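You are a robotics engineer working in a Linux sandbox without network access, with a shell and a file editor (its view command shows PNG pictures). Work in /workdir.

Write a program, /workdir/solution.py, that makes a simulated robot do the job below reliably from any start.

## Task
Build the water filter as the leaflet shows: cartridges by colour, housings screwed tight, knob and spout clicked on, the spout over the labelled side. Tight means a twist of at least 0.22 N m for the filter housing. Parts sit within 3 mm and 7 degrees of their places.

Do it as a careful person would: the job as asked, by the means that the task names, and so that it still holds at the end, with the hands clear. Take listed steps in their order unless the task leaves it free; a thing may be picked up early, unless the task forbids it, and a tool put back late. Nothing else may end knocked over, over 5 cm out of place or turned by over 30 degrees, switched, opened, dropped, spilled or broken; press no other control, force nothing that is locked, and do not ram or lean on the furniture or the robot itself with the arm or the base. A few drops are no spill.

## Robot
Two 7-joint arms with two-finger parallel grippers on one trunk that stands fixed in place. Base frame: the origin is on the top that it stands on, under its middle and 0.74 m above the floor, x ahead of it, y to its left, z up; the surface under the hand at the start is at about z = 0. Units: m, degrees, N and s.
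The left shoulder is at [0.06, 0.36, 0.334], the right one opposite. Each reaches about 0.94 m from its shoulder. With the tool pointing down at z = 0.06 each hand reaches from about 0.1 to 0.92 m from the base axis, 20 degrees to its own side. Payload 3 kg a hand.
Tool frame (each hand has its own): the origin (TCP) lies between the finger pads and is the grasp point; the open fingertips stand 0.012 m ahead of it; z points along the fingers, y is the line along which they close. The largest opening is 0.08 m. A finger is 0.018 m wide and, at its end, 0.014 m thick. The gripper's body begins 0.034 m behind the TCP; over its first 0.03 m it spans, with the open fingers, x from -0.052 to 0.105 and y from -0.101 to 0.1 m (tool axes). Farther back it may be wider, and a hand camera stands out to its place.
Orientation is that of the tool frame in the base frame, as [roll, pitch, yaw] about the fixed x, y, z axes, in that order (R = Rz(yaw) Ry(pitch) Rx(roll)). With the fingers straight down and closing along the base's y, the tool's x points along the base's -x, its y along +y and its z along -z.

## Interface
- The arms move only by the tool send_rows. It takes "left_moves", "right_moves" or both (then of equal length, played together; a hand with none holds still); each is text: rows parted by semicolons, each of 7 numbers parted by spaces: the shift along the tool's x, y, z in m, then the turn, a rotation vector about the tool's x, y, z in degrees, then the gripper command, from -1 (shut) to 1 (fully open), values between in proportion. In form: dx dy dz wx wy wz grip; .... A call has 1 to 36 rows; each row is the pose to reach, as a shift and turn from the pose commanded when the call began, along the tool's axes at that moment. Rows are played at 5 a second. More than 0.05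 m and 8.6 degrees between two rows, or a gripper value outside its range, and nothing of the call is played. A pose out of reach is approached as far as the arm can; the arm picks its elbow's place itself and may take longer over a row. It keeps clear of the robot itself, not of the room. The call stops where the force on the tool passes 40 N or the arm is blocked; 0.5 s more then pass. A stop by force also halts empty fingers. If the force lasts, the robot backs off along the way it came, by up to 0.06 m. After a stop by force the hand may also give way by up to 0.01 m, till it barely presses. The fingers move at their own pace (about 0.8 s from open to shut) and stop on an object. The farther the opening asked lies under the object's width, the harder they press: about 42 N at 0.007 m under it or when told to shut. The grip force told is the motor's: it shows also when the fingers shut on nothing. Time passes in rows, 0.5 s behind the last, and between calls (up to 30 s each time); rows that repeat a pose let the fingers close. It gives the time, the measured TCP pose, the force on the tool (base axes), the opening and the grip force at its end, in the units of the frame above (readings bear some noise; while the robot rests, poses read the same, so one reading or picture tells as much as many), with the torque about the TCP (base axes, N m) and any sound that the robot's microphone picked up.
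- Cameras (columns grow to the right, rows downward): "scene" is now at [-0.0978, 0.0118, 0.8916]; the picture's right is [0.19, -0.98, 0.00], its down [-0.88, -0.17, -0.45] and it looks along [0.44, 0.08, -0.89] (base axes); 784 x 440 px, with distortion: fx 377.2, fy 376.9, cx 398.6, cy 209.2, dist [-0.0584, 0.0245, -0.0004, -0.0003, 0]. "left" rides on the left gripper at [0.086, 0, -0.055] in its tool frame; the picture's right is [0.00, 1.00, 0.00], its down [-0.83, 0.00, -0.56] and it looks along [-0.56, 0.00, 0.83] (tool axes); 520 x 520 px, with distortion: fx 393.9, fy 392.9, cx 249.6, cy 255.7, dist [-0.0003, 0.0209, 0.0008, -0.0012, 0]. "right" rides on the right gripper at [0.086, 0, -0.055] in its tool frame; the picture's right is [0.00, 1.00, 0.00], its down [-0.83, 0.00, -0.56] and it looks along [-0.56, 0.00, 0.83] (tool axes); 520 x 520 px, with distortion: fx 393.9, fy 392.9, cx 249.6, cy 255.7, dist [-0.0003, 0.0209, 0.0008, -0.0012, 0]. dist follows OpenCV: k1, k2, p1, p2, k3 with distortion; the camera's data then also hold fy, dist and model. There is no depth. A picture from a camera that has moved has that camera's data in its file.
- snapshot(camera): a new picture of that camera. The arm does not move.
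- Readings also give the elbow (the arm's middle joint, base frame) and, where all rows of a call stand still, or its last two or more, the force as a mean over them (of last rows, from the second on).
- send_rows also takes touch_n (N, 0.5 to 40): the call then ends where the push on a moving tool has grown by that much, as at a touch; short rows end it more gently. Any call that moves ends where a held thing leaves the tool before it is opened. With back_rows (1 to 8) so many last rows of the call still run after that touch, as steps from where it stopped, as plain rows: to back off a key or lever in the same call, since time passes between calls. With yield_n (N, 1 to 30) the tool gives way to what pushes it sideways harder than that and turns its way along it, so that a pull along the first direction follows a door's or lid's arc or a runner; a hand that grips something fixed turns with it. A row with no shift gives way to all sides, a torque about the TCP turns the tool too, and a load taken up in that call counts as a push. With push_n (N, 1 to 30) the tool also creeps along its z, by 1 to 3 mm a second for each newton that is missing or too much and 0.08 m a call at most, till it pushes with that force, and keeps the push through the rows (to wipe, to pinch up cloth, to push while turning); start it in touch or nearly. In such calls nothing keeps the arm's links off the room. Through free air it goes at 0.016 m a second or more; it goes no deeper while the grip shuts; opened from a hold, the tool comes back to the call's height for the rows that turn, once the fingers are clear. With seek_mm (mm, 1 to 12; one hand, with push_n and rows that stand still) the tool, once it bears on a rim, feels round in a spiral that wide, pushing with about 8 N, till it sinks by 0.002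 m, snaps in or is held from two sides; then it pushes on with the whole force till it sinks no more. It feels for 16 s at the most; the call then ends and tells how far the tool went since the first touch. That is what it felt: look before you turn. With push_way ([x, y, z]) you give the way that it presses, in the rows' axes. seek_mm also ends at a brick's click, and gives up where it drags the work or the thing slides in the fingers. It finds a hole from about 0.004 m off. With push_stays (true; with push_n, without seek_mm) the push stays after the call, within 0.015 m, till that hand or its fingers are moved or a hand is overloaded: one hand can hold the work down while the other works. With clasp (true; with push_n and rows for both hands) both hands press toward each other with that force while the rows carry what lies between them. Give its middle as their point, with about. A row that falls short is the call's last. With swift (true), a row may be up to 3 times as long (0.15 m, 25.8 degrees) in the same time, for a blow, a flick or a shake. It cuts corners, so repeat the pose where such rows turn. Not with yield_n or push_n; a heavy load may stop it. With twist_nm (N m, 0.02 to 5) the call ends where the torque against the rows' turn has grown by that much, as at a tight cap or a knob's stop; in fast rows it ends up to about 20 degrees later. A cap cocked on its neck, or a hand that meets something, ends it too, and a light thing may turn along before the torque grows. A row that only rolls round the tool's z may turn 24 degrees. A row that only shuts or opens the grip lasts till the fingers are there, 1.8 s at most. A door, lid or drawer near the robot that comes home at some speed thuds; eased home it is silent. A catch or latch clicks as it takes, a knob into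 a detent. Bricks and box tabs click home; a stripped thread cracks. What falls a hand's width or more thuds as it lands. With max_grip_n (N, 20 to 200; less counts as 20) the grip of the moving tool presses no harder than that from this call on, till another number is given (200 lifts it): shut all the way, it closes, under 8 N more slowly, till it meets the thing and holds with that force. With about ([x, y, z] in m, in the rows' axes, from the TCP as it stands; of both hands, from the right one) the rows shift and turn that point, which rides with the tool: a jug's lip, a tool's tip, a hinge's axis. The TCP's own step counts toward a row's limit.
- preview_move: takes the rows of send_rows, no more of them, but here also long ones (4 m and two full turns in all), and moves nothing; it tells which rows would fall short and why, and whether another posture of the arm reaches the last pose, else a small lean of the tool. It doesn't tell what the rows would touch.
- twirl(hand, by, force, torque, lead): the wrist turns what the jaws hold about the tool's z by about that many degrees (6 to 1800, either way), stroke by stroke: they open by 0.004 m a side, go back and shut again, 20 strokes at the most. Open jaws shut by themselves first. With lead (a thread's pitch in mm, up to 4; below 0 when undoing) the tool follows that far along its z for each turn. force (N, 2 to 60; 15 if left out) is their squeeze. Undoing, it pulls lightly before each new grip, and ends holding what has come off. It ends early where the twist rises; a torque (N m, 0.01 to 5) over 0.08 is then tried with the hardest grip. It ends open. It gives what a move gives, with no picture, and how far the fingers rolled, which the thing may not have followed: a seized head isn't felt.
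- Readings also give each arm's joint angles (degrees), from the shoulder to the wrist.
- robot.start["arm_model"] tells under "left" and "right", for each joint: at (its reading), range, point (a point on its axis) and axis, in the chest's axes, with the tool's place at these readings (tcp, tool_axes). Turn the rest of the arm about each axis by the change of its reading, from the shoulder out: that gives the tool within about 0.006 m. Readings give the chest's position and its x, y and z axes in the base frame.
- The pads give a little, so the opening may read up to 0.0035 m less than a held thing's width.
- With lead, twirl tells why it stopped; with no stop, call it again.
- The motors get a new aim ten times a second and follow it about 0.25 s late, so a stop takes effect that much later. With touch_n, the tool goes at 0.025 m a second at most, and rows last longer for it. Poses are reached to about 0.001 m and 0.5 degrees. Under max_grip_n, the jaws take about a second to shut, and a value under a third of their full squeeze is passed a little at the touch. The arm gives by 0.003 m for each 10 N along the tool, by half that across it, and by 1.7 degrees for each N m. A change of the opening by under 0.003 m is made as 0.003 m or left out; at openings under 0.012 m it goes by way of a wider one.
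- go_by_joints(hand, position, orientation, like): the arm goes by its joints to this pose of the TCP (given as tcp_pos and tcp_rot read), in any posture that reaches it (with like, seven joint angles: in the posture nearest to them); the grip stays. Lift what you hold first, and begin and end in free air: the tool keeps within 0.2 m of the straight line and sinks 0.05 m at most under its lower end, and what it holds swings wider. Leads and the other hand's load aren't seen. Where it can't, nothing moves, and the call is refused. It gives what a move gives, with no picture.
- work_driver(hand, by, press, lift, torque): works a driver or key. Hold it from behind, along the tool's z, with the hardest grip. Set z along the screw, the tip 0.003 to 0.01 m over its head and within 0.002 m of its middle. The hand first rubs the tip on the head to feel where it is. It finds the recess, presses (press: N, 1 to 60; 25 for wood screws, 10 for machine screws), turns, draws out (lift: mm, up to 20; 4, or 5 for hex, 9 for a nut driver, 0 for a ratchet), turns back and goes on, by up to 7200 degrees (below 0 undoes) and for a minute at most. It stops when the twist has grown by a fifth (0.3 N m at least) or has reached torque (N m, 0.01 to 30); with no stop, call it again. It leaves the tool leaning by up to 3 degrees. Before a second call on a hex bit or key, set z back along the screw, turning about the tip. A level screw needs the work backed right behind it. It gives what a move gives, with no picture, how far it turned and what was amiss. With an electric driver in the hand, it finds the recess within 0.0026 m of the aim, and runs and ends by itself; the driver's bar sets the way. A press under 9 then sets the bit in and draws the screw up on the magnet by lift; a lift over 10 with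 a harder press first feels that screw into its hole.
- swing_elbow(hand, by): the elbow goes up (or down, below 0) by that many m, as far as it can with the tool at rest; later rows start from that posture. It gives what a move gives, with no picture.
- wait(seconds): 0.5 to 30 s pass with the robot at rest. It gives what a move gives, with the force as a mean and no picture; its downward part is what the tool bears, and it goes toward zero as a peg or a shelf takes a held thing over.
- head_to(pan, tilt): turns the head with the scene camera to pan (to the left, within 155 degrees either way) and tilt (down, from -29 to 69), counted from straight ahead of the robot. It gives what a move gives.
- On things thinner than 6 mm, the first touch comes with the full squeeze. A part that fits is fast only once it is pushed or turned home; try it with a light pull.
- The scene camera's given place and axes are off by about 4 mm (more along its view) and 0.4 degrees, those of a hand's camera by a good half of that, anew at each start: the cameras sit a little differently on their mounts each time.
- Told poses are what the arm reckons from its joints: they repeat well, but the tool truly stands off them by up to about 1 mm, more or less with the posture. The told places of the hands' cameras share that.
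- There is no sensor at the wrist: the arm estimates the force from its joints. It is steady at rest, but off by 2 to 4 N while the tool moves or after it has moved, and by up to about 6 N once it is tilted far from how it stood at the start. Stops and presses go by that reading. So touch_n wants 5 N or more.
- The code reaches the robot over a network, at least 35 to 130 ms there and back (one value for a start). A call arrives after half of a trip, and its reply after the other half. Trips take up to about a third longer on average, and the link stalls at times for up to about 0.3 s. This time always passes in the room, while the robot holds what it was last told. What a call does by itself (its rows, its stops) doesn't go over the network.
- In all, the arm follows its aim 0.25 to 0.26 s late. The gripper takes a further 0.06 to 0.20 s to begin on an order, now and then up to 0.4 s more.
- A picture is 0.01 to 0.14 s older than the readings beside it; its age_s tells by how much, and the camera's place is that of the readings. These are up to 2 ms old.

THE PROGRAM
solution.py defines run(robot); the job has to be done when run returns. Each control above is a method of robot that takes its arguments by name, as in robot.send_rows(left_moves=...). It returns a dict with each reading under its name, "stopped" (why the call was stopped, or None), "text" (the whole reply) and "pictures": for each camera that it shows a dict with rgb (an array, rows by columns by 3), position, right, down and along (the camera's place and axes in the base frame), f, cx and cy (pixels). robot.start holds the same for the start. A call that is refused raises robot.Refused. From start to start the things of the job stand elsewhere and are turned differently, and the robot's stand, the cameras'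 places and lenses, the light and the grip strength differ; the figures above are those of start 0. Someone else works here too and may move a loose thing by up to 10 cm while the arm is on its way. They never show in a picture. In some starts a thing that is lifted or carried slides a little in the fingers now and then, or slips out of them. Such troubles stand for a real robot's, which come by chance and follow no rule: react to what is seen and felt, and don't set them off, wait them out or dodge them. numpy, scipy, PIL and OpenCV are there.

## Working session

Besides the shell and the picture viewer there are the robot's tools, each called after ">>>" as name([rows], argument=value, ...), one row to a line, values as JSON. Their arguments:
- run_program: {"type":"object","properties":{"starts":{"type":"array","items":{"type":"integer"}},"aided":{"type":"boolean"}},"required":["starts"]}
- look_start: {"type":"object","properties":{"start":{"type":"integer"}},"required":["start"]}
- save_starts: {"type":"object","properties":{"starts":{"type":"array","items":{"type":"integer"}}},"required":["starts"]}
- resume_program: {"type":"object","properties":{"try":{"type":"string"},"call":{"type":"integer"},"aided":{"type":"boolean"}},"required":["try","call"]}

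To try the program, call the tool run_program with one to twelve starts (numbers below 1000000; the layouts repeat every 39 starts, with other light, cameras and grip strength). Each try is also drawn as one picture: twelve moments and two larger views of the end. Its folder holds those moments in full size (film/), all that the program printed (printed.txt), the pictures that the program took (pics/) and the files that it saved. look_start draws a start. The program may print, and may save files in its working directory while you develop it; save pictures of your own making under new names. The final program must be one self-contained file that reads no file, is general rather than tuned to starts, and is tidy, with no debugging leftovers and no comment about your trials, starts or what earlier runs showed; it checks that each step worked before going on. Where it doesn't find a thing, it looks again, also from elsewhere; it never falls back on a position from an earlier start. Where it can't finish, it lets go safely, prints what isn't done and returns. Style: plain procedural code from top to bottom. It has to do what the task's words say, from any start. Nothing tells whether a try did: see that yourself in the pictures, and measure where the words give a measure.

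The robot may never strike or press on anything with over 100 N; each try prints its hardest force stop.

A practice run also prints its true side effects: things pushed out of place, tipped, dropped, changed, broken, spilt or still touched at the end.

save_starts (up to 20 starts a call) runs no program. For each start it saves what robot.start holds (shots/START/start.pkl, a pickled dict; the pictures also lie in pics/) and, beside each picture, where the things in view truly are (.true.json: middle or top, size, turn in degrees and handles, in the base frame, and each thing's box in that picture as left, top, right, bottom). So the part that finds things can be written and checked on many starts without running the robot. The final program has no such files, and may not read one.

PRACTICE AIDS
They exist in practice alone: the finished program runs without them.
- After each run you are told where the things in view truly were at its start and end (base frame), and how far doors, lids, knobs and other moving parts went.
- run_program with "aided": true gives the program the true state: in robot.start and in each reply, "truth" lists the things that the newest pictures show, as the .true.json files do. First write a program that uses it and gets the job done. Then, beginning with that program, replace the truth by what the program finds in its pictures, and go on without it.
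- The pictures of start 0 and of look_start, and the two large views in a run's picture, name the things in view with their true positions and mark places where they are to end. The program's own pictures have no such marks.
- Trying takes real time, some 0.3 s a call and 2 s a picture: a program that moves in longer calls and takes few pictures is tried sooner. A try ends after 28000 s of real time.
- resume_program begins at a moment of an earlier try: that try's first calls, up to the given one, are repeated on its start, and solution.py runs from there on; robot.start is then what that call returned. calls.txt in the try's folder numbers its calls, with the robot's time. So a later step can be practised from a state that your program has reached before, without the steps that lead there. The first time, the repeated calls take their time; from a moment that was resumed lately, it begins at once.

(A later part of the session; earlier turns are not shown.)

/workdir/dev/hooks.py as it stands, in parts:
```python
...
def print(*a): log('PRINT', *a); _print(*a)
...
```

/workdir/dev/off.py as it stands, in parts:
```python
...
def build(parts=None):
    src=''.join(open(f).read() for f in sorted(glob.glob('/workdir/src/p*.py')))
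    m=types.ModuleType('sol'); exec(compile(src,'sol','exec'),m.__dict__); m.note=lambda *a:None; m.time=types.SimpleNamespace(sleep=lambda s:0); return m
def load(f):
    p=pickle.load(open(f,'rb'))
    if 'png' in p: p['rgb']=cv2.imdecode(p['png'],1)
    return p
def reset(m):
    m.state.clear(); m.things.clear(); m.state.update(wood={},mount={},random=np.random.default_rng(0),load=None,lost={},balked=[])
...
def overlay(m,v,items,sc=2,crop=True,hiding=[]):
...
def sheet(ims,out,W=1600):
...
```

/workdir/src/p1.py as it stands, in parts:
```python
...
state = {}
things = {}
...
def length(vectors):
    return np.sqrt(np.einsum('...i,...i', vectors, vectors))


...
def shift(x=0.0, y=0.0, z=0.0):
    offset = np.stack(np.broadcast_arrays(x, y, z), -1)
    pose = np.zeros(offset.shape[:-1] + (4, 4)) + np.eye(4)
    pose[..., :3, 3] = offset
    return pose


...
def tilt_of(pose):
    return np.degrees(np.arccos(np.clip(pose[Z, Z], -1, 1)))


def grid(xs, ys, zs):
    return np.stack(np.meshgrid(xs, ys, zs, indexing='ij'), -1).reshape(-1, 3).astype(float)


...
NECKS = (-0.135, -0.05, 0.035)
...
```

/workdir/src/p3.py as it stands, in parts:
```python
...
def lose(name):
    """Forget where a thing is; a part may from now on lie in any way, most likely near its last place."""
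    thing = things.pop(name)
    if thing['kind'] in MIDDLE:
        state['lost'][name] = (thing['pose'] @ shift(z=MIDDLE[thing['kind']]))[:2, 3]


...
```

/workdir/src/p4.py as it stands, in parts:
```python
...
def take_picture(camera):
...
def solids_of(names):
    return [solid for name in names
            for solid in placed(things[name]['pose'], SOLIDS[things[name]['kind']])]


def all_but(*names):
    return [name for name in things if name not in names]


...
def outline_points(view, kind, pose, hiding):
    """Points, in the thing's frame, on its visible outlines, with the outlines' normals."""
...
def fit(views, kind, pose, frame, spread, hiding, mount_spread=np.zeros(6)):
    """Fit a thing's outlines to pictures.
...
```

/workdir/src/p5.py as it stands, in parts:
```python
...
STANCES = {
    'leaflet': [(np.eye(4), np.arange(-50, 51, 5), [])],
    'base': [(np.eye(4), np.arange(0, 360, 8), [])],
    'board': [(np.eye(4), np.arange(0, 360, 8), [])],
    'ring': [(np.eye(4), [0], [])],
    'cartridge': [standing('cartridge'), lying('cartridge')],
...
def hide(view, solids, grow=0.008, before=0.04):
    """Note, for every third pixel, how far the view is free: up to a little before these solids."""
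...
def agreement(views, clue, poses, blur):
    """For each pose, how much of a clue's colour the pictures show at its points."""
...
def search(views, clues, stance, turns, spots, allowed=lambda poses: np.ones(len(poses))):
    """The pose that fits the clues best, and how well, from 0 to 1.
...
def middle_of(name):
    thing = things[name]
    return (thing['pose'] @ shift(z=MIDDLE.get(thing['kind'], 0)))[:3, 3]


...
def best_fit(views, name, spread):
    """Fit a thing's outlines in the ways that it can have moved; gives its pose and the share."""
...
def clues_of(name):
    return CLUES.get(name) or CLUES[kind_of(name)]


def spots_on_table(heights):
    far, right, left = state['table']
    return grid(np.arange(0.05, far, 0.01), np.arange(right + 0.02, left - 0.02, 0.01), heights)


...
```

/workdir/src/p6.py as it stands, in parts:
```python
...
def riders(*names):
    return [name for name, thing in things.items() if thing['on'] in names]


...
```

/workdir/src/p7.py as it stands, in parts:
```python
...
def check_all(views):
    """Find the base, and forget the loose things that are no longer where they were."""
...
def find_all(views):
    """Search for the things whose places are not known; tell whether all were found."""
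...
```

View /tmp/rings.png

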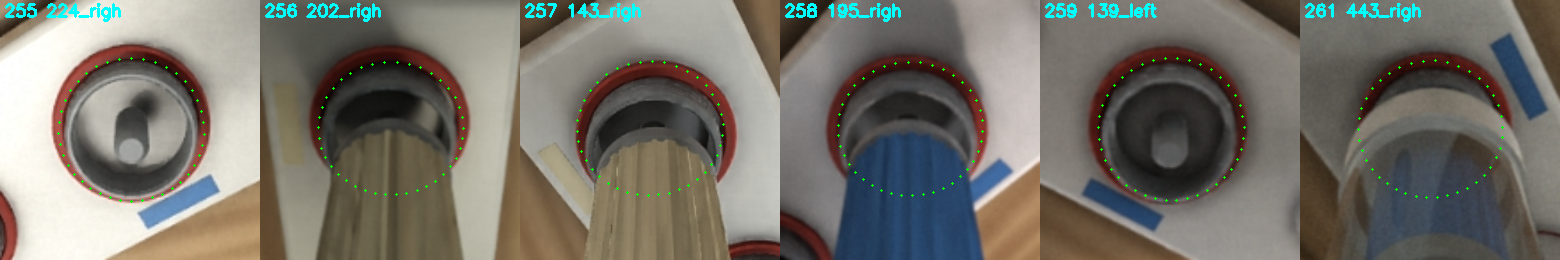

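View /workdir/runs/050_start259/film.png

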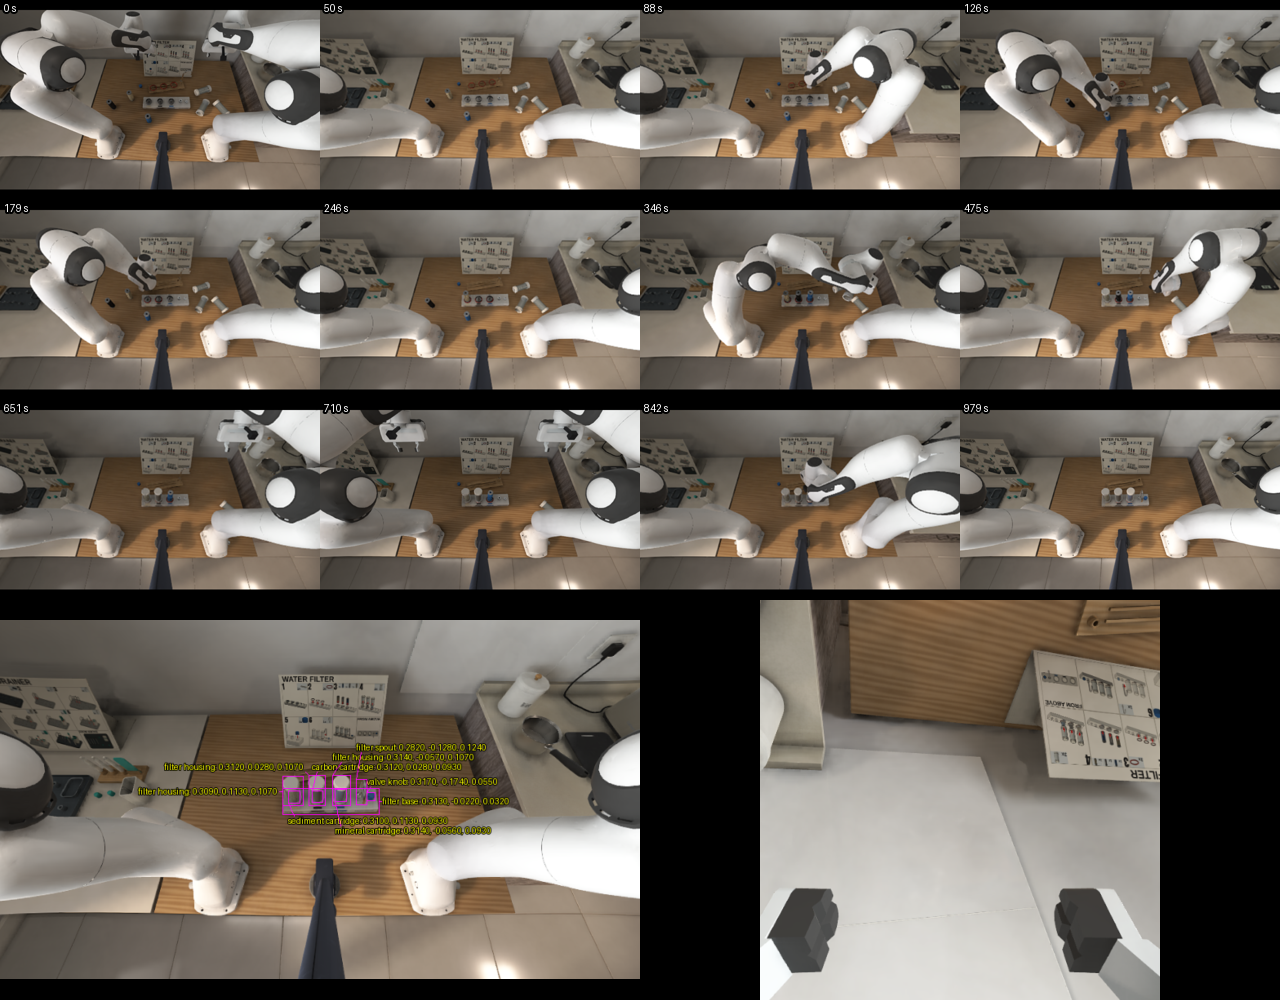

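```bash
cd /workdir && ls runs/050_start259/pics | grep scene.png | tr '\n' ' '; echo; ls runs/050_start254/pics | grep scene.png | tr '\n' ' '; sed -n 335,440p runs/050_start259/calls.txt | cut -c1-90
```

```text
000_scene.png 009_scene.png 040_scene.png 384_scene.png 400_scene.png 416_scene.png 
000_scene.png 009_scene.png 041_scene.png 377_scene.png 393_scene.png 409_scene.png 446_scene.png 579_scene.png 335 592.0 s send_rows
336 594.0 s go_by_joints
337 596.9 s go_by_joints
338 597.2 s snapshot
339 597.6 s snapshot
340 598.0 s snapshot
341 600.8 s go_by_joints
342 602.4 s go_by_joints
343 602.7 s snapshot
344 606.9 s go_by_joints
345 607.2 s snapshot
346 609.9 s go_by_joints
347 612.8 s go_by_joints
348 613.1 s snapshot
349 617.0 s go_by_joints
350 617.3 s snapshot
351 650.5 s go_by_joints
352 652.6 s go_by_joints
353 653.1 s snapshot
354 653.5 s snapshot
355 653.9 s snapshot
356 656.6 s go_by_joints
357 658.5 s go_by_joints
358 658.8 s snapshot
359 663.4 s go_by_joints
360 663.7 s snapshot
361 666.6 s go_by_joints
362 668.8 s go_by_joints
363 669.1 s snapshot
364 673.6 s go_by_joints
365 673.9 s snapshot
366 707.0 s go_by_joints
367 709.1 s go_by_joints
368 709.4 s snapshot
369 709.8 s snapshot
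370 710.2 s snapshot
371 713.0 s go_by_joints
372 714.6 s go_by_joints
373 715.0 s snapshot
374 719.1 s go_by_joints
375 719.4 s snapshot
376 722.2 s go_by_joints
377 724.8 s go_by_joints
378 725.1 s snapshot
379 729.7 s go_by_joints
380 730.0 s snapshot
381 756.3 s send_rows
382 758.5 s go_by_joints
383 761.0 s go_by_joints
384 763.1 s go_by_joints
385 763.4 s snapshot
386 764.7 s send_rows
387 767.6 s send_rows
388 767.9 s snapshot
389 769.5 s send_rows
390 772.1 s send_rows
391 773.0 s send_rows
392 774.8 s send_rows
393 777.8 s send_rows
394 780.8 s go_by_joints
395 782.7 s go_by_joints
396 784.5 s go_by_joints
397 786.4 s go_by_joints
398 786.7 s snapshot
399 787.8 s send_rows
400 790.6 s send_rows
401 792.5 s send_rows
402 794.4 s send_rows
403 795.4 s send_rows
404 798.4 s send_rows
405 801.1 s send_rows
406 804.6 s go_by_joints
407 804.9 s snapshot
408 806.0 s send_rows
409 808.8 s send_rows
410 809.1 s snapshot
411 810.3 s send_rows
412 812.9 s send_rows
413 813.8 s send_rows
414 815.5 s send_rows
415 818.4 s send_rows
416 822.1 s go_by_joints
417 822.5 s snapshot
418 823.8 s send_rows
419 826.3 s send_rows
420 826.6 s snapshot
421 827.9 s send_rows
422 829.6 s send_rows
423 831.0 s send_rows
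424 832.2 s send_rows
425 834.7 s send_rows
426 835.9 s send_rows
427 837.3 s go_by_joints
428 837.7 s snapshot
429 838.7 s send_rows
430 840.2 s send_rows
431 842.0 s send_rows
432 843.7 s send_rows
433 844.5 s send_rows
434 846.5 s send_rows
435 849.5 s send_rows
436 851.0 s send_rows
437 854.1 s send_rows
438 854.9 s send_rows
439 857.0 s send_rows
440 860.0 s send_rows
```

```bash
cd /workdir && ls runs/050_start259/pics | grep png | awk -F_ '$1>370 && $1<440' | tr '\n' ' '; python3 - <<'E'
import cv2,glob,numpy as np
fs=[f for f in sorted(glob.glob('/workdir/runs/050_start259/pics/*.png')) if 372<=int(f.split('/')[-1][:3])<=395]
ims=[]
for f in fs:
    im=cv2.imread(f); im=cv2.resize(im,(int(im.shape[1]*400/im.shape[0]),400)); cv2.putText(im,f.split('/')[-1],(4,16),0,.6,(0,255,255),2); ims.append(im)
import sys; sys.path.insert(0,'dev')
from off import sheet
sheet(ims,'/tmp/a.png',1600)
E
```

```text
374_right.png 378_right.png 382_left.png 383_right.png 384_scene.png 387_left.png 389_left.png 392_right.png 394_right.png 398_left.png 399_right.png 400_scene.png 403_left.png 405_left.png 408_right.png 410_right.png 414_left.png 415_right.png 416_scene.png 419_left.png 421_left.png 424_right.png 426_right.png 432_right.png 435_right.png 
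```

View /tmp/a.png

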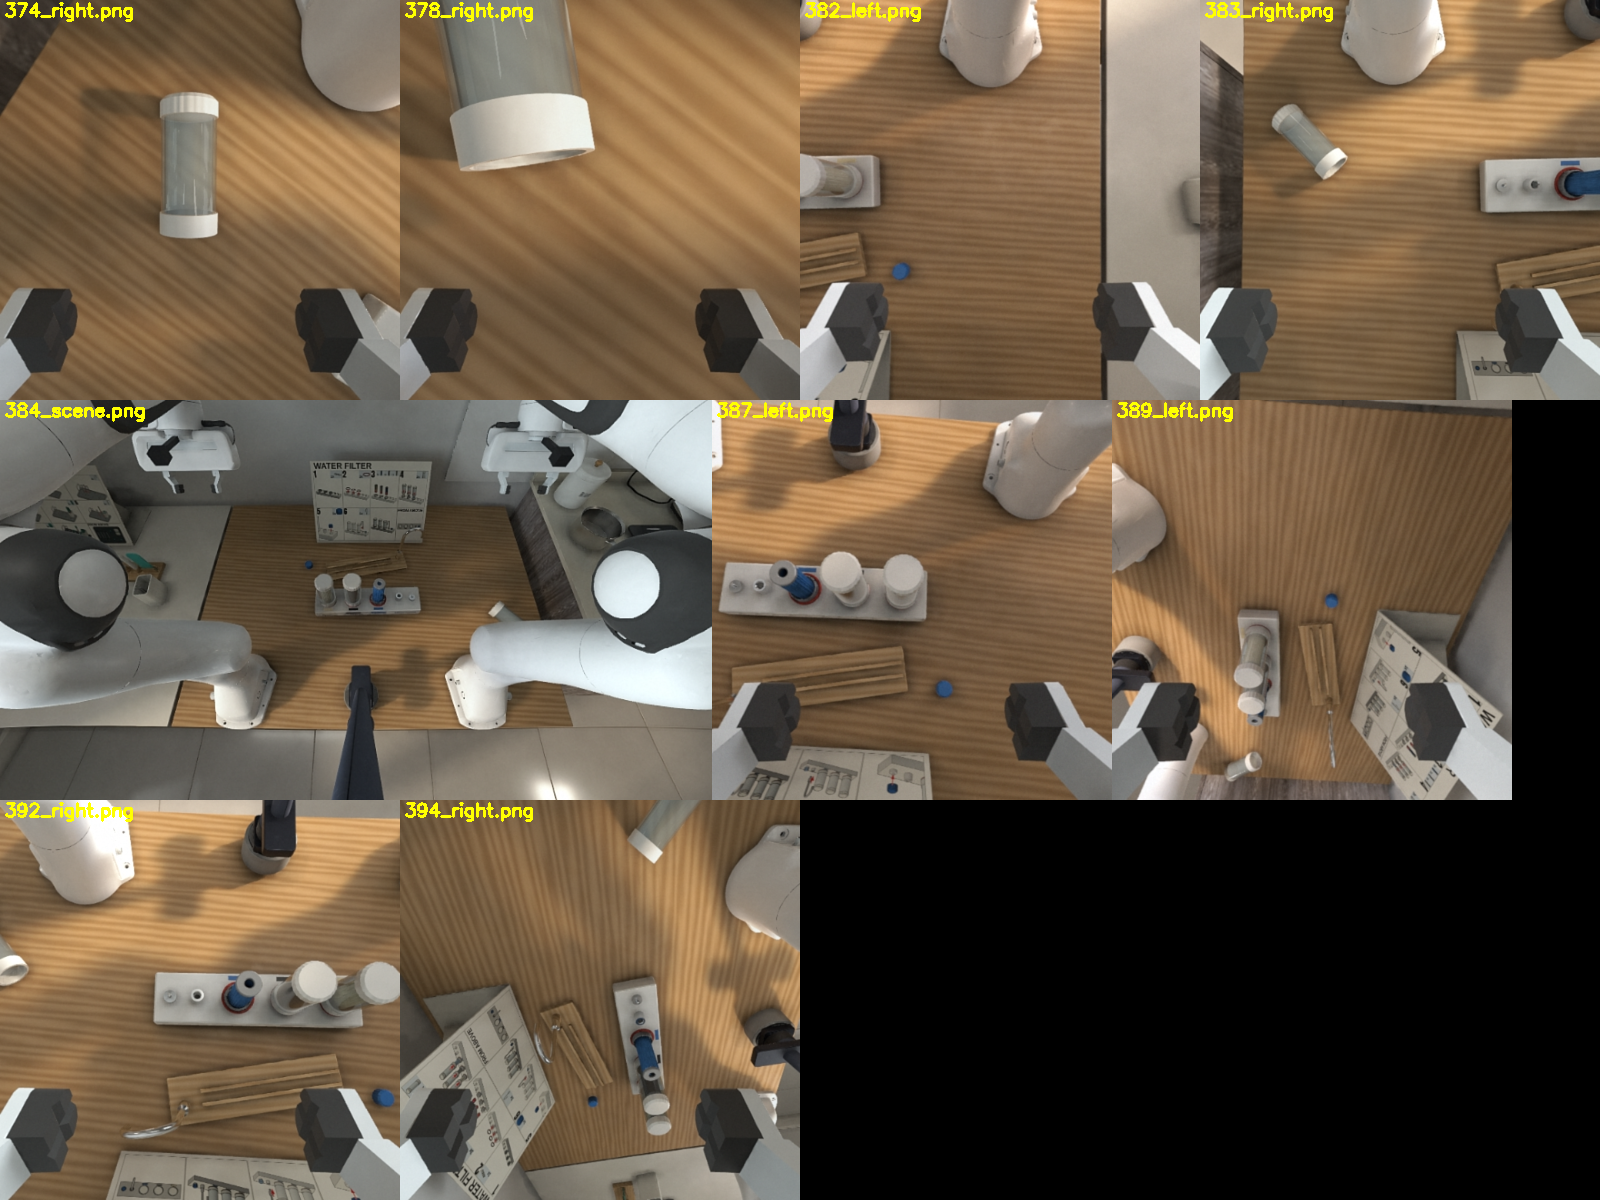

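```bash
cd /workdir && sed -n 1,85p src/p4.py; grep -n "def lose" -A14 src/p3.py; grep -n "^STAND" -A4 src/p1.py src/p2.py; grep -n "def robot_solids" -A16 src/p*.py
```

```text
# ---------------------------------------------------------------------------------- pictures

def project(view, points):
    """The pixels of points, and how far ahead of the camera they lie."""
    local = (points - view['pose'][:3, 3]) @ view['pose'][:3, :3]
    ahead = local[..., Z].clip(1e-4)
    x, y = local[..., X] / ahead, local[..., Y] / ahead
    k1, k2, p1, p2, k3 = view['dist']
    square = np.minimum(x * x + y * y, 4)
    radial = 1 + square * (k1 + square * (k2 + square * k3))
    u = x * radial + 2 * p1 * x * y + p2 * (square + 2 * x * x)
    v = y * radial + 2 * p2 * x * y + p1 * (square + 2 * y * y)
    return np.stack([view['f'] * u + view['cx'], view['fy'] * v + view['cy']], -1)


def in_frame(view, pixels):
    height, width = view['image'].shape[:2]
    u, v = pixels[..., 0], pixels[..., 1]
    return (u > 2) & (u < width - 3) & (v > 2) & (v < height - 3)


def sample(view, image, points):
    """The picture's values at those of the points that lie in it."""
    pixels = project(view, points)
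    u, v = np.rint(pixels[in_frame(view, pixels)]).astype(int).T
    return image[v, u]


def colour_maps(view):
    """How much each pixel is of each colour, judged against the table's wood in this camera."""
    red, green, blue = np.moveaxis(np.log(view['image'] + 4), -1, 0)
    colour = np.stack([red - blue, green - (red + blue) / 2, (red + green + blue) / 3], -1)
    if view['camera'] not in state['wood']:
        table = sample(view, colour, grid(np.arange(0.15, 0.7, 0.01), np.arange(-0.5, 0.5, 0.01), 0))
        state['wood'][view['camera']] = np.median(table[table[:, 0] > np.median(table[:, 0]) - 0.2], 0)
    warmth, tint, light = np.moveaxis(colour - state['wood'][view['camera']], -1, 0)
    slope = np.hypot(*np.gradient(light))
    maps = {'light': light, 'warmth': warmth, 'edge': ramp(slope, 0.04, 0.1),
            'black': ramp(light, -0.6, -1.0), 'dark': ramp(light, 0.25, -0.1),
            'red': cv2.dilate(ramp(tint, -0.04, -0.16) * ramp(warmth, -0.3, -0.1), np.ones((3, 3))),
            'blue': ramp(warmth, -0.7, -1.0) * ramp(light, -1.7, -1.3),
            'grey': ramp(warmth, -0.22, -0.4) * ramp(warmth, -0.95, -0.75) * ramp(light, -1.2, -0.9),
            'beige': ramp(warmth, -0.45, -0.33) * ramp(tint - 0.12 * warmth, 0.005, 0.03)
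            * ramp(light, -1.0, -0.6), 'wood': ramp(warmth, -0.3, -0.15)}
    maps['other'] = 1 - maps['wood']
    maps['thin'] = cv2.morphologyEx(maps['other'], cv2.MORPH_TOPHAT, np.ones((17, 17)))
    maps['ringed'] = cv2.dilate(cv2.morphologyEx(maps['red'], cv2.MORPH_CLOSE, np.ones((61, 61))), None)
    maps['pale'] = maps['other'] * ramp(light, 0.1, 0.4)
    return maps


def robot_solids(camera):
    """What of the robot may stand in a camera's view."""
    solids = list(STAND)
    for hand in HANDS:
        shown = (BALL_LINK < 7) | (hand != camera)
        solids += [rod(r, (-0.8 * r, 0.8 * r), frame=shift(*centre))
                   for centre, r in zip(arm_balls(hand, joints(hand))[shown], BALL_RADIUS[shown])]
        solids += placed(tool_pose(hand), fingers(reading(hand, 'finger_gap')))
    return solids


def take_picture(camera):
    time.sleep(0.2)
    picture = state['robot'].snapshot(camera=camera)['pictures'][camera]
    left, _, right = np.linalg.svd(np.column_stack([picture[k] for k in ('right', 'down', 'along')]))
    pose = shift(*picture['position'])
    pose[:3, :3] = left @ right
    view = {key: picture[key] for key in ('f', 'fy', 'cx', 'cy', 'dist')}
    view.update(camera=camera, pose=pose @ state['mount'].get(camera, np.eye(4)),
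                image=cv2.GaussianBlur(picture['rgb'].astype(np.float32), (0, 0), 0.7),
                robot=robot_solids(camera))
    view['maps'] = colour_maps(view)
    return view


def solids_of(names):
    return [solid for name in names
            for solid in placed(things[name]['pose'], SOLIDS[things[name]['kind']])]


def all_but(*names):
    return [name for name in things if name not in names]

28:def lose(name):
29-    """Forget where a thing is; a part may from now on lie in any way, most likely near its last place."""
30-    thing = things.pop(name)
31-    if thing['kind'] in MIDDLE:
32-        state['lost'][name] = (thing['pose'] @ shift(z=MIDDLE[thing['kind']]))[:2, 3]
33-
34-
35-def check_load(hand):
36-    """Notice a thing that has left the fingers, and keep the place of one that has not."""
37-    load = state['load']
38-    if load and load['hand'] == hand:
39-        things[load['name']]['pose'] = tool_pose(hand) @ load['hold']
40-        if ('left the tool' in (state['reply']['stopped'] or '') or reading(hand, 'grip_force') < 0.5
41-                or reading(hand, 'finger_gap') < min(load['gap'] - 0.002, 0.6 * load['gap'])):
42-            state.update(load=None, shaken=True)
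src/p2.py:16:STAND = [rod(0.025, (0, 0.8), frame=turn(Y, -6.8)), rod(0.05, (0, 0.1)),
src/p2.py-17-         *[block((-0.1, 0.12), (y - 0.1, y + 0.1), (0, 0.03)) for y in (-0.36, 0.36)]]
src/p2.py-18-
src/p2.py-19-# Balls that cover the right arm: link, centre in the link's frame, radius. The left arm mirrors it.
src/p2.py-20-BALLS = np.array([
src/p4.py:53:def robot_solids(camera):
src/p4.py-54-    """What of the robot may stand in a camera's view."""
src/p4.py-55-    solids = list(STAND)
src/p4.py-56-    for hand in HANDS:
src/p4.py-57-        shown = (BALL_LINK < 7) | (hand != camera)
src/p4.py-58-        solids += [rod(r, (-0.8 * r, 0.8 * r), frame=shift(*centre))
src/p4.py-59-                   for centre, r in zip(arm_balls(hand, joints(hand))[shown], BALL_RADIUS[shown])]
src/p4.py-60-        solids += placed(tool_pose(hand), fingers(reading(hand, 'finger_gap')))
src/p4.py-61-    return solids
src/p4.py-62-
src/p4.py-63-
src/p4.py-64-def take_picture(camera):
src/p4.py-65-    time.sleep(0.2)
src/p4.py-66-    picture = state['robot'].snapshot(camera=camera)['pictures'][camera]
src/p4.py-67-    left, _, right = np.linalg.svd(np.column_stack([picture[k] for k in ('right', 'down', 'along')]))
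src/p4.py-68-    pose = shift(*picture['position'])
src/p4.py-69-    pose[:3, :3] = left @ right
```

```bash
cd /workdir && sed -n 85,194p src/p4.py; cat > /tmp/h1.py <<'E'
import sys,time,json; sys.path.insert(0,'/workdir/dev')
from off import *
m=build(); reset(m); m.state.update(begun=True,table=(1,-1,1),daring=False)
def pic(run,name):
    j=json.load(open(f'/workdir/runs/{run}/pics/{name}.json')); j['rgb']=cv2.imread(f'/workdir/runs/{run}/pics/{name}.png')[:,:,::-1].copy()
    cam=name.split('_')[1]
    class R:
        def snapshot(s,camera): return dict(pictures={camera:j})
    m.state['robot']=R(); m.robot_solids=lambda c:list(m.STAND)
    v=m.take_picture(cam); v['rgb']=j['rgb']; return v
run='050_start259'
first=[pic(run,n) for n in ('007_left','008_right','009_scene')]
print(m.check_all(first), m.find_all(first), m.state['wood'], m.state['table'])
for n in m.things: print(n,m.middle_of(n))
pickle.dump((m.things,{k:v for k,v in m.state.items() if k!='robot'}),open('/tmp/h1.pkl','wb'))
E
ls runs/050_start259/pics | head -14; OMP_NUM_THREADS=1 python3 /tmp/h1.py
```

```text
# ---------------------------------------------------------------------------------- fitting outlines

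def outline_points(view, kind, pose, hiding):
    """Points, in the thing's frame, on its visible outlines, with the outlines' normals."""
    points, normals = [], []
    for part in OUTLINES[kind]:
        pixels = project(view, apply(pose, part)).clip(-1e4, 1e4)
        corners = cv2.convexHull(pixels.astype(np.float32), returnPoints=False).ravel()
        ends = np.roll(corners, -1)
        sides = pixels[ends] - pixels[corners]
        marks = np.r_[0, np.cumsum(length(sides))]
        at = np.arange(1.5, marks[-1], max(3, marks[-1] / 600))
        side = np.searchsorted(marks, at, 'right') - 1
        share = ((at - marks[side]) / length(sides[side]))[:, None]
        points.append(part[corners[side]] * (1 - share) + part[ends[side]] * share)
        normals.append(sides[side, ::-1] * [1, -1] / length(sides[side])[:, None])
    points, normals = np.vstack(points), np.vstack(normals)
    origin = view['pose'][:3, 3]
    rays = apply(pose, points) - origin
    far = length(rays)
    rays /= far[:, None]
    shrink = 0.0025 if kind == 'spout' else 0.0006
    shown = (in_frame(view, project(view, apply(pose, points)))
             & (first_hit(origin, rays, placed(pose, SOLIDS[kind]), -shrink) > far - 0.002)
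             & (first_hit(origin, rays, hiding + view['robot'], 0.0015) > far - 0.003))
    return points[shown], normals[shown]


def edge_strengths(view, pixels, normals, offsets):
    """How sharply the colour changes at these offsets along each normal."""
    along = np.r_[offsets[0] - 0.5, offsets, offsets[-1] + 0.5]
    line = (pixels[:, None] + along[:, None] * normals[:, None]).astype(np.float32)
    colours = cv2.remap(view['image'], line[..., 0], line[..., 1], cv2.INTER_CUBIC,
                        borderMode=cv2.BORDER_REPLICATE)
    change = colours[:, 2:] - colours[:, :-2]
    brightness = change.mean(-1)
    return np.hypot(brightness, 2 * length(change - brightness[..., None]))


def best_guess(strengths, offsets, effects, now):
    """Search at random, ever more narrowly, for the change that lays most outline on edges."""
    gain = ramp(strengths, 2, 9) * (strengths >= cv2.dilate(strengths, np.ones((1, 9))) * 0.7)
    rows = np.arange(len(gain))[:, None]
    guesses = np.zeros((1, len(now)))
    for spread in (1.0, 0.6, 0.35, 0.2, 0.1, 0.05):
        guesses = np.repeat(guesses, 1500 // len(guesses), 0)
        guesses[1:] += state['random'].normal(0, spread, guesses[1:].shape)
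        blurred = cv2.GaussianBlur(gain, (41, 1), 1 + 4 * spread)
        at = np.rint((effects @ guesses.T - offsets[0]) * 2).astype(int).clip(0, len(offsets) - 1)
        score = blurred[rows, at].mean(0) / blurred.max(1).mean().clip(1e-6)
        guesses = guesses[np.argsort(0.004 * length(guesses + now) ** 2 - score)[:30]]
    return guesses[0]


def fit(views, kind, pose, frame, spread, hiding, mount_spread=np.zeros(6)):
    """Fit a thing's outlines to pictures.

    The thing may shift and turn in the given frame, and the camera on its mount, by about the
    given spreads. Returns the thing's pose, the camera's correction and the share of the outline
    that lies on edges.
    """
    spread = np.r_[spread, mount_spread]
    steps = np.diag(spread)[spread > 0]
    change = np.zeros(len(steps))

    def posed(change):
        motion = change @ steps
        return frame @ as_pose(motion[:6]) @ inverse(frame) @ pose, as_pose(motion[6:])

    def pixels_of(view, points, change):
        thing, mount = posed(change)
        return project(dict(view, pose=view['pose'] @ mount), apply(thing, points))

    for span in (45, 12, 4, 2.5, 2):
        offsets = np.arange(-span, span + 0.1, 0.5)
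        strengths, effects = [], []
        for view in views:
            thing, mount = posed(change)
            points, normals = outline_points(dict(view, pose=view['pose'] @ mount), kind, thing, hiding)
            if len(points):
                pixels = pixels_of(view, points, change)
                strengths.append(edge_strengths(view, pixels, normals, offsets))
                effects.append(np.column_stack([
                    ((pixels_of(view, points, change + 0.01 * step) - pixels) * normals).sum(1) * 100
                    for step in np.eye(len(change))]))
        if sum(map(len, strengths)) < 8:
            return pose, np.eye(4), 0.0
        strengths, effects = np.vstack(strengths), np.vstack(effects)
        if span > 5:
            scale = span / 45
            some = slice(None, None, len(strengths) // 400 + 1)
            change = change + scale * best_guess(strengths[some], offsets, effects[some] * scale,
                                                 change / scale * (span == 45))
            continue
        middle, before, after = strengths[:, 1:-1], strengths[:, :-2], strengths[:, 2:]
        peaks = middle * (middle >= after) * (middle > before) * np.exp(-(offsets[1:-1] / span) ** 2)
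        at = np.arange(len(peaks)), peaks.argmax(1)
        bend = np.maximum(2 * middle[at] - before[at] - after[at], 1e-6)
        miss = offsets[1:-1][at[1]] + (0.25 * (after[at] - before[at]) / bend).clip(-0.5, 0.5)
        weight = ramp(peaks.max(1), 2, 7)
        step = np.zeros(len(change))
        for tolerance in (span / 2, span / 3, 0.7, 0.6):
            trust = weight / (1 + ((miss - effects @ step) / tolerance) ** 2) ** 2
            normal = effects.T @ (effects * trust[:, None]) + np.eye(len(change))
            step = np.linalg.solve(normal, effects.T @ (trust * miss) - change)
        change = change + step
    return *posed(change), float(np.mean(weight * np.exp(-(miss - effects @ step) ** 2)))

000_left.json
000_left.png
000_right.json
000_right.png
000_scene.json
000_scene.png
007_left.json
007_left.png
008_right.json
008_right.png
009_scene.json
009_scene.png
013_left.json
013_left.png
True True {'left': array([0.585 , 0.04  , 4.6191], dtype=float32), 'right': array([0.5906, 0.0601, 4.4478], dtype=float32), 'scene': array([0.5672, 0.0711, 4.0974], dtype=float32)} (np.float64(0.7800000000000005), np.float64(-0.6199999999999998), np.float64(0.5700000000000013))
base [ 0.312  -0.0233  0.    ]
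leaflet [ 0.6756 -0.0326  0.    ]
housing 1 [ 0.4243 -0.3149  0.0285]
housing 2 [ 0.2753 -0.3003  0.0285]
housing 3 [ 0.269  -0.4407  0.0285]
blue cartridge [0.172  0.1027 0.056 ]
black cartridge [0.2717 0.3868 0.056 ]
beige cartridge [0.3481 0.2546 0.056 ]
knob [0.4701 0.198  0.01  ]
board [ 0.4673 -0.0133  0.    ]
ring 1 [0.4628 0.008  0.0225]
ring 2 [0.4461 0.0877 0.0225]
ring 3 [ 0.479  -0.0784  0.0225]
spout [ 0.5034 -0.1367  0.0924]
```

```bash
cd /workdir && cat > /tmp/h2.py <<'E'
import sys,time,json; sys.path.insert(0,'/workdir/dev')
from off import *
m=build(); reset(m)
th,st=pickle.load(open('/tmp/h1.pkl','rb'))
def pic(run,name):
    j=json.load(open(f'/workdir/runs/{run}/pics/{name}.json')); j['rgb']=cv2.imread(f'/workdir/runs/{run}/pics/{name}.png')[:,:,::-1].copy()
    cam=name.split('_')[1]
    class R:
        def snapshot(s,camera): return dict(pictures={camera:j})
    m.state['robot']=R(); m.robot_solids=lambda c:list(m.STAND)
    v=m.take_picture(cam); v['rgb']=j['rgb']; return v
run='050_start259'
def note(w,*a):
    if w=='find': print('  find %.2f'%a[1])
    if w=='fit' and a[0]=='housing 3' and len(a[1])==2: print('      ',[('%.2f'%f[2],(f[0]@m.shift(z=.065))[:3,3].round(3).tolist(),round(m.tilt_of(f[0]))) for f in a[1]])
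m.note=note
def setup():
    m.things.clear(); m.things.update(copy.deepcopy(th)); m.state.update(copy.deepcopy(st))
    B=m.things['base']['pose']
    if (B@[.152,0,0,1])[1]>0: print('base flipped?')
    for i,c in enumerate(['beige','black','blue']):
        m.things[c+' cartridge'].update(pose=B@m.shift(m.NECKS[i],0,.037),on='base'); m.things[f'ring {i+1}'].update(pose=B@m.shift(m.NECKS[i],0,.037),on='base')
    for i in (0,1): m.things[f'housing {i+1}'].update(pose=B@m.shift(m.NECKS[i],0,.042),on='base')
    m.lose('housing 3')
if __name__=='__main__':
  for names in (['382_left','383_right','384_scene','387_left','389_left','392_right','394_right'],):
    setup(); vs=[pic(run,n) for n in names]; t=time.time()
    print(m.check_all(vs),m.state['table'],m.find_all(vs),time.time()-t)
    if 'housing 3' in m.things: print(m.middle_of('housing 3'))
E
OMP_NUM_THREADS=1 python3 /tmp/h2.py
```

```text
  find 0.72
       [('0.09', [0.075, 0.56, 0.065], 0), ('0.10', [0.074, 0.561, 0.065], 3)]
       [('0.11', [0.074, 0.561, 0.065], 180), ('0.10', [0.073, 0.564, 0.066], 175)]
       [('0.09', [0.075, 0.56, 0.065], 0), ('0.11', [0.074, 0.561, 0.065], 180)]
  find 0.66
       [('0.06', [0.131, 0.56, 0.065], 0), ('0.09', [0.13, 0.557, 0.064], 6)]
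       [('0.09', [0.131, 0.553, 0.065], 180), ('0.11', [0.13, 0.557, 0.064], 176)]
       [('0.06', [0.131, 0.56, 0.065], 0), ('0.09', [0.131, 0.553, 0.065], 180)]
  find 0.63
       [('0.42', [0.24, -0.509, 0.028], 90), ('0.52', [0.238, -0.507, 0.025], 86)]
       [('0.42', [0.24, -0.51, 0.028], 90), ('0.49', [0.239, -0.508, 0.026], 89)]
       [('0.52', [0.238, -0.507, 0.025], 86), ('0.42', [0.24, -0.51, 0.028], 90)]
  find 0.61
       [('0.05', [0.362, 0.57, 0.065], 0), ('0.09', [0.365, 0.572, 0.068], 15)]
       [('0.08', [0.357, 0.573, 0.065], 180), ('0.13', [0.363, 0.573, 0.068], 165)]
       [('0.05', [0.362, 0.57, 0.065], 0), ('0.08', [0.357, 0.573, 0.065], 180)]
  find 0.73
  find 0.74
  find 0.74
       [('0.14', [0.184, -0.607, 0.062], 49), ('0.19', [0.181, -0.606, 0.062], 48)]
       [('0.19', [0.174, -0.607, 0.062], 131), ('0.21', [0.174, -0.607, 0.062], 134)]
       [('0.14', [0.184, -0.607, 0.062], 49), ('0.19', [0.174, -0.607, 0.062], 131)]
       [('0.18', [0.192, -0.606, 0.064], 46), ('0.21', [0.192, -0.606, 0.065], 44)]
       [('0.18', [0.175, -0.608, 0.064], 134), ('0.19', [0.176, -0.607, 0.062], 139)]
       [('0.18', [0.192, -0.606, 0.064], 46), ('0.18', [0.175, -0.608, 0.064], 134)]
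       [('0.20', [0.192, -0.61, 0.066], 40), ('0.21', [0.193, -0.61, 0.065], 39)]
       [('0.21', [0.192, -0.612, 0.066], 140), ('0.22', [0.191, -0.612, 0.068], 142)]
       [('0.20', [0.192, -0.61, 0.066], 40), ('0.21', [0.192, -0.612, 0.066], 140)]
  find 0.92
  find 0.83
  find 0.79
       [('0.07', [0.064, 0.374, 0.101], 49), ('0.08', [0.067, 0.374, 0.102], 44)]
       [('0.07', [0.063, 0.373, 0.101], 131), ('0.07', [0.064, 0.374, 0.101], 132)]
       [('0.07', [0.064, 0.374, 0.101], 49), ('0.07', [0.063, 0.373, 0.101], 131)]
       [('0.06', [0.101, 0.571, 0.078], 25), ('0.09', [0.101, 0.574, 0.077], 23)]
       [('0.09', [0.101, 0.572, 0.078], 155), ('0.13', [0.101, 0.575, 0.077], 159)]
       [('0.06', [0.101, 0.571, 0.078], 25), ('0.09', [0.101, 0.572, 0.078], 155)]
       [('0.16', [0.727, -0.481, 0.111], 47), ('0.13', [0.725, -0.482, 0.11], 51)]
       [('0.16', [0.726, -0.481, 0.111], 133), ('0.17', [0.725, -0.481, 0.11], 130)]
       [('0.16', [0.727, -0.481, 0.111], 47), ('0.16', [0.726, -0.481, 0.111], 133)]
  find 0.54
  find 0.37
  find 0.57
  find 0.56
  find 0.50
  find 0.79
  find 0.87
  find 0.83
True (np.float64(0.7800000000000005), np.float64(-0.6199999999999998), np.float64(0.5700000000000013)) True 90.40515756607056
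[ 0.2377 -0.5067  0.0254]
```

```bash
cd /workdir && cat > /tmp/h3.py <<'E'
exec(open('/tmp/h2.py').read().split("if __name__")[0])
names=['382_left','383_right','384_scene','387_left','389_left','392_right','394_right']
setup(); vs=[pic(run,n) for n in names]; m.check_all(vs)
for v in vs:
    del v['free']; m.hide(v, v['robot']+m.solids_of(m.all_but('board',*m.riders('board'))))
spots=m.spots_on_table(0); spots=spots[m.length(spots[:,:2]-m.state['lost']['housing 3'])<.15]
for k,(stance,yaws,more) in enumerate(m.STANCES['housing']):
    cl=m.clues_of('housing 3')+more
    pose,score=m.search(vs,cl,stance,m.grid(yaws,0,0),spots)
    print(k,score,(pose@m.shift(z=.065))[:3,3],[ (c[0],round(float(m.agreement(vs,c,pose[None],1)[0]),2)) for c in cl])
m.things['housing 3']={'kind':'housing','pose':pose,'on':None}
m.state['lost'].pop('housing 3')
fp,share=m.best_fit(vs,'housing 3',.003); print(share)
ims=[]
for v in vs:
    if len(m.outline_points(v,'housing',fp,[])[0])>10:
        ims.append(overlay(m,v,[('housing',fp)],sc=4)); print(v['camera'],len(m.outline_points(v,'housing',fp,[])[0]),m.fit([v],'housing',fp,m.shift(*m.middle_of('housing 3')),[.003,.003,0,0,0,1.2],[])[2])
sheet(ims,'/tmp/a.png')
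E
OMP_NUM_THREADS=1 python3 /tmp/h3.py
```

```text
0 0.6084935712161239 [ 0.2674 -0.4914  0.065 ] [('grey', 0.7), ('pale', 0.79), ('pale', 0.27), ('other', 0.87), ('dark', 0.37), ('wood', 0.83)]
1 0.6281412459224724 [ 0.247  -0.5145  0.0285] [('grey', 0.77), ('pale', 0.73), ('pale', 0.84), ('other', 0.83), ('dark', 0.16), ('wood', 0.76)]
       [('0.41', [0.24, -0.509, 0.028], 90), ('0.46', [0.239, -0.508, 0.028], 90)]
0.45993491154041316
right 139 0.7292727158719463
scene 62 0.43668510566658714
left 66 0.6963203781155852
right 42 0.8367463199060097
right 101 0.8169157811612275
```

View /tmp/a.png

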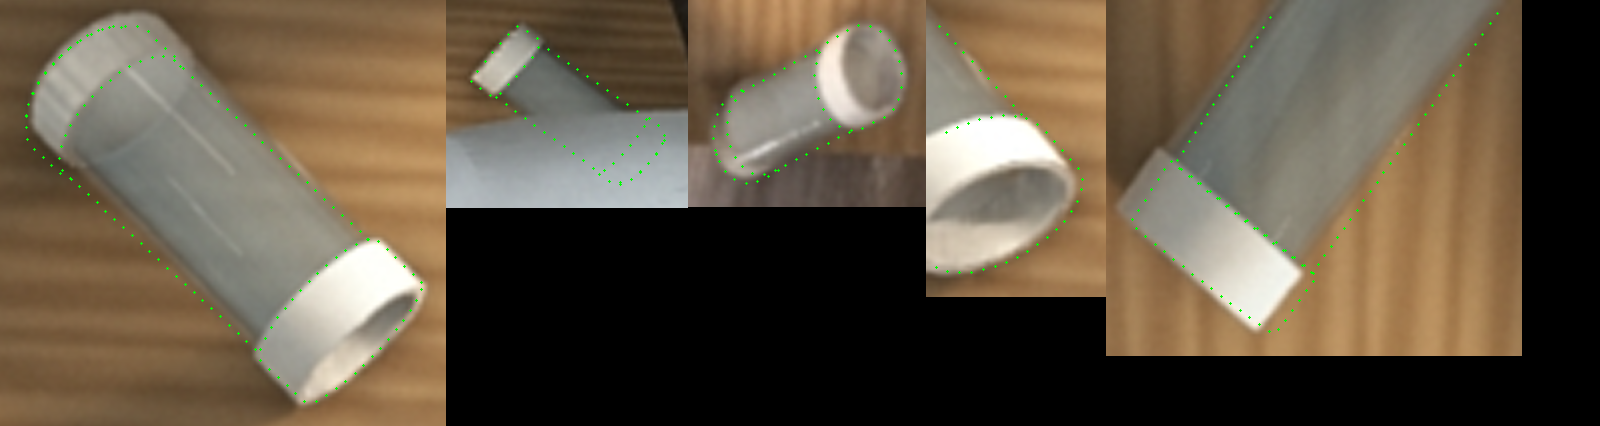

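```bash
cd /workdir; ls runs/050_start254/pics | grep png | awk -F_ '$1>365 && $1<460' | tr '\n' ' '; python3 - <<'E'
import cv2,glob,numpy as np
fs=[f for f in sorted(glob.glob('/workdir/runs/050_start254/pics/*.png')) if 375<=int(f.split('/')[-1][:3])<=452 and ('right' in f or '377' in f)]
ims=[]
for f in fs[:14]:
    im=cv2.imread(f); im=cv2.resize(im,(int(im.shape[1]*320/im.shape[0]),320)); cv2.putText(im,f.split('/')[-1],(4,16),0,.6,(0,255,255),2); ims.append(im)
import sys; sys.path.insert(0,'dev')
from off import sheet
sheet(ims,'/tmp/a.png',1600)
E
```

```text
374_left.png 375_right.png 377_scene.png 380_left.png 382_left.png 385_right.png 387_right.png 391_left.png 392_right.png 393_scene.png 396_left.png 398_left.png 401_right.png 403_right.png 407_left.png 408_right.png 409_scene.png 412_left.png 414_left.png 417_right.png 419_right.png 423_right.png 426_right.png 434_right.png 443_left.png 444_right.png 446_scene.png 449_left.png 451_left.png 454_right.png 456_right.png 
```

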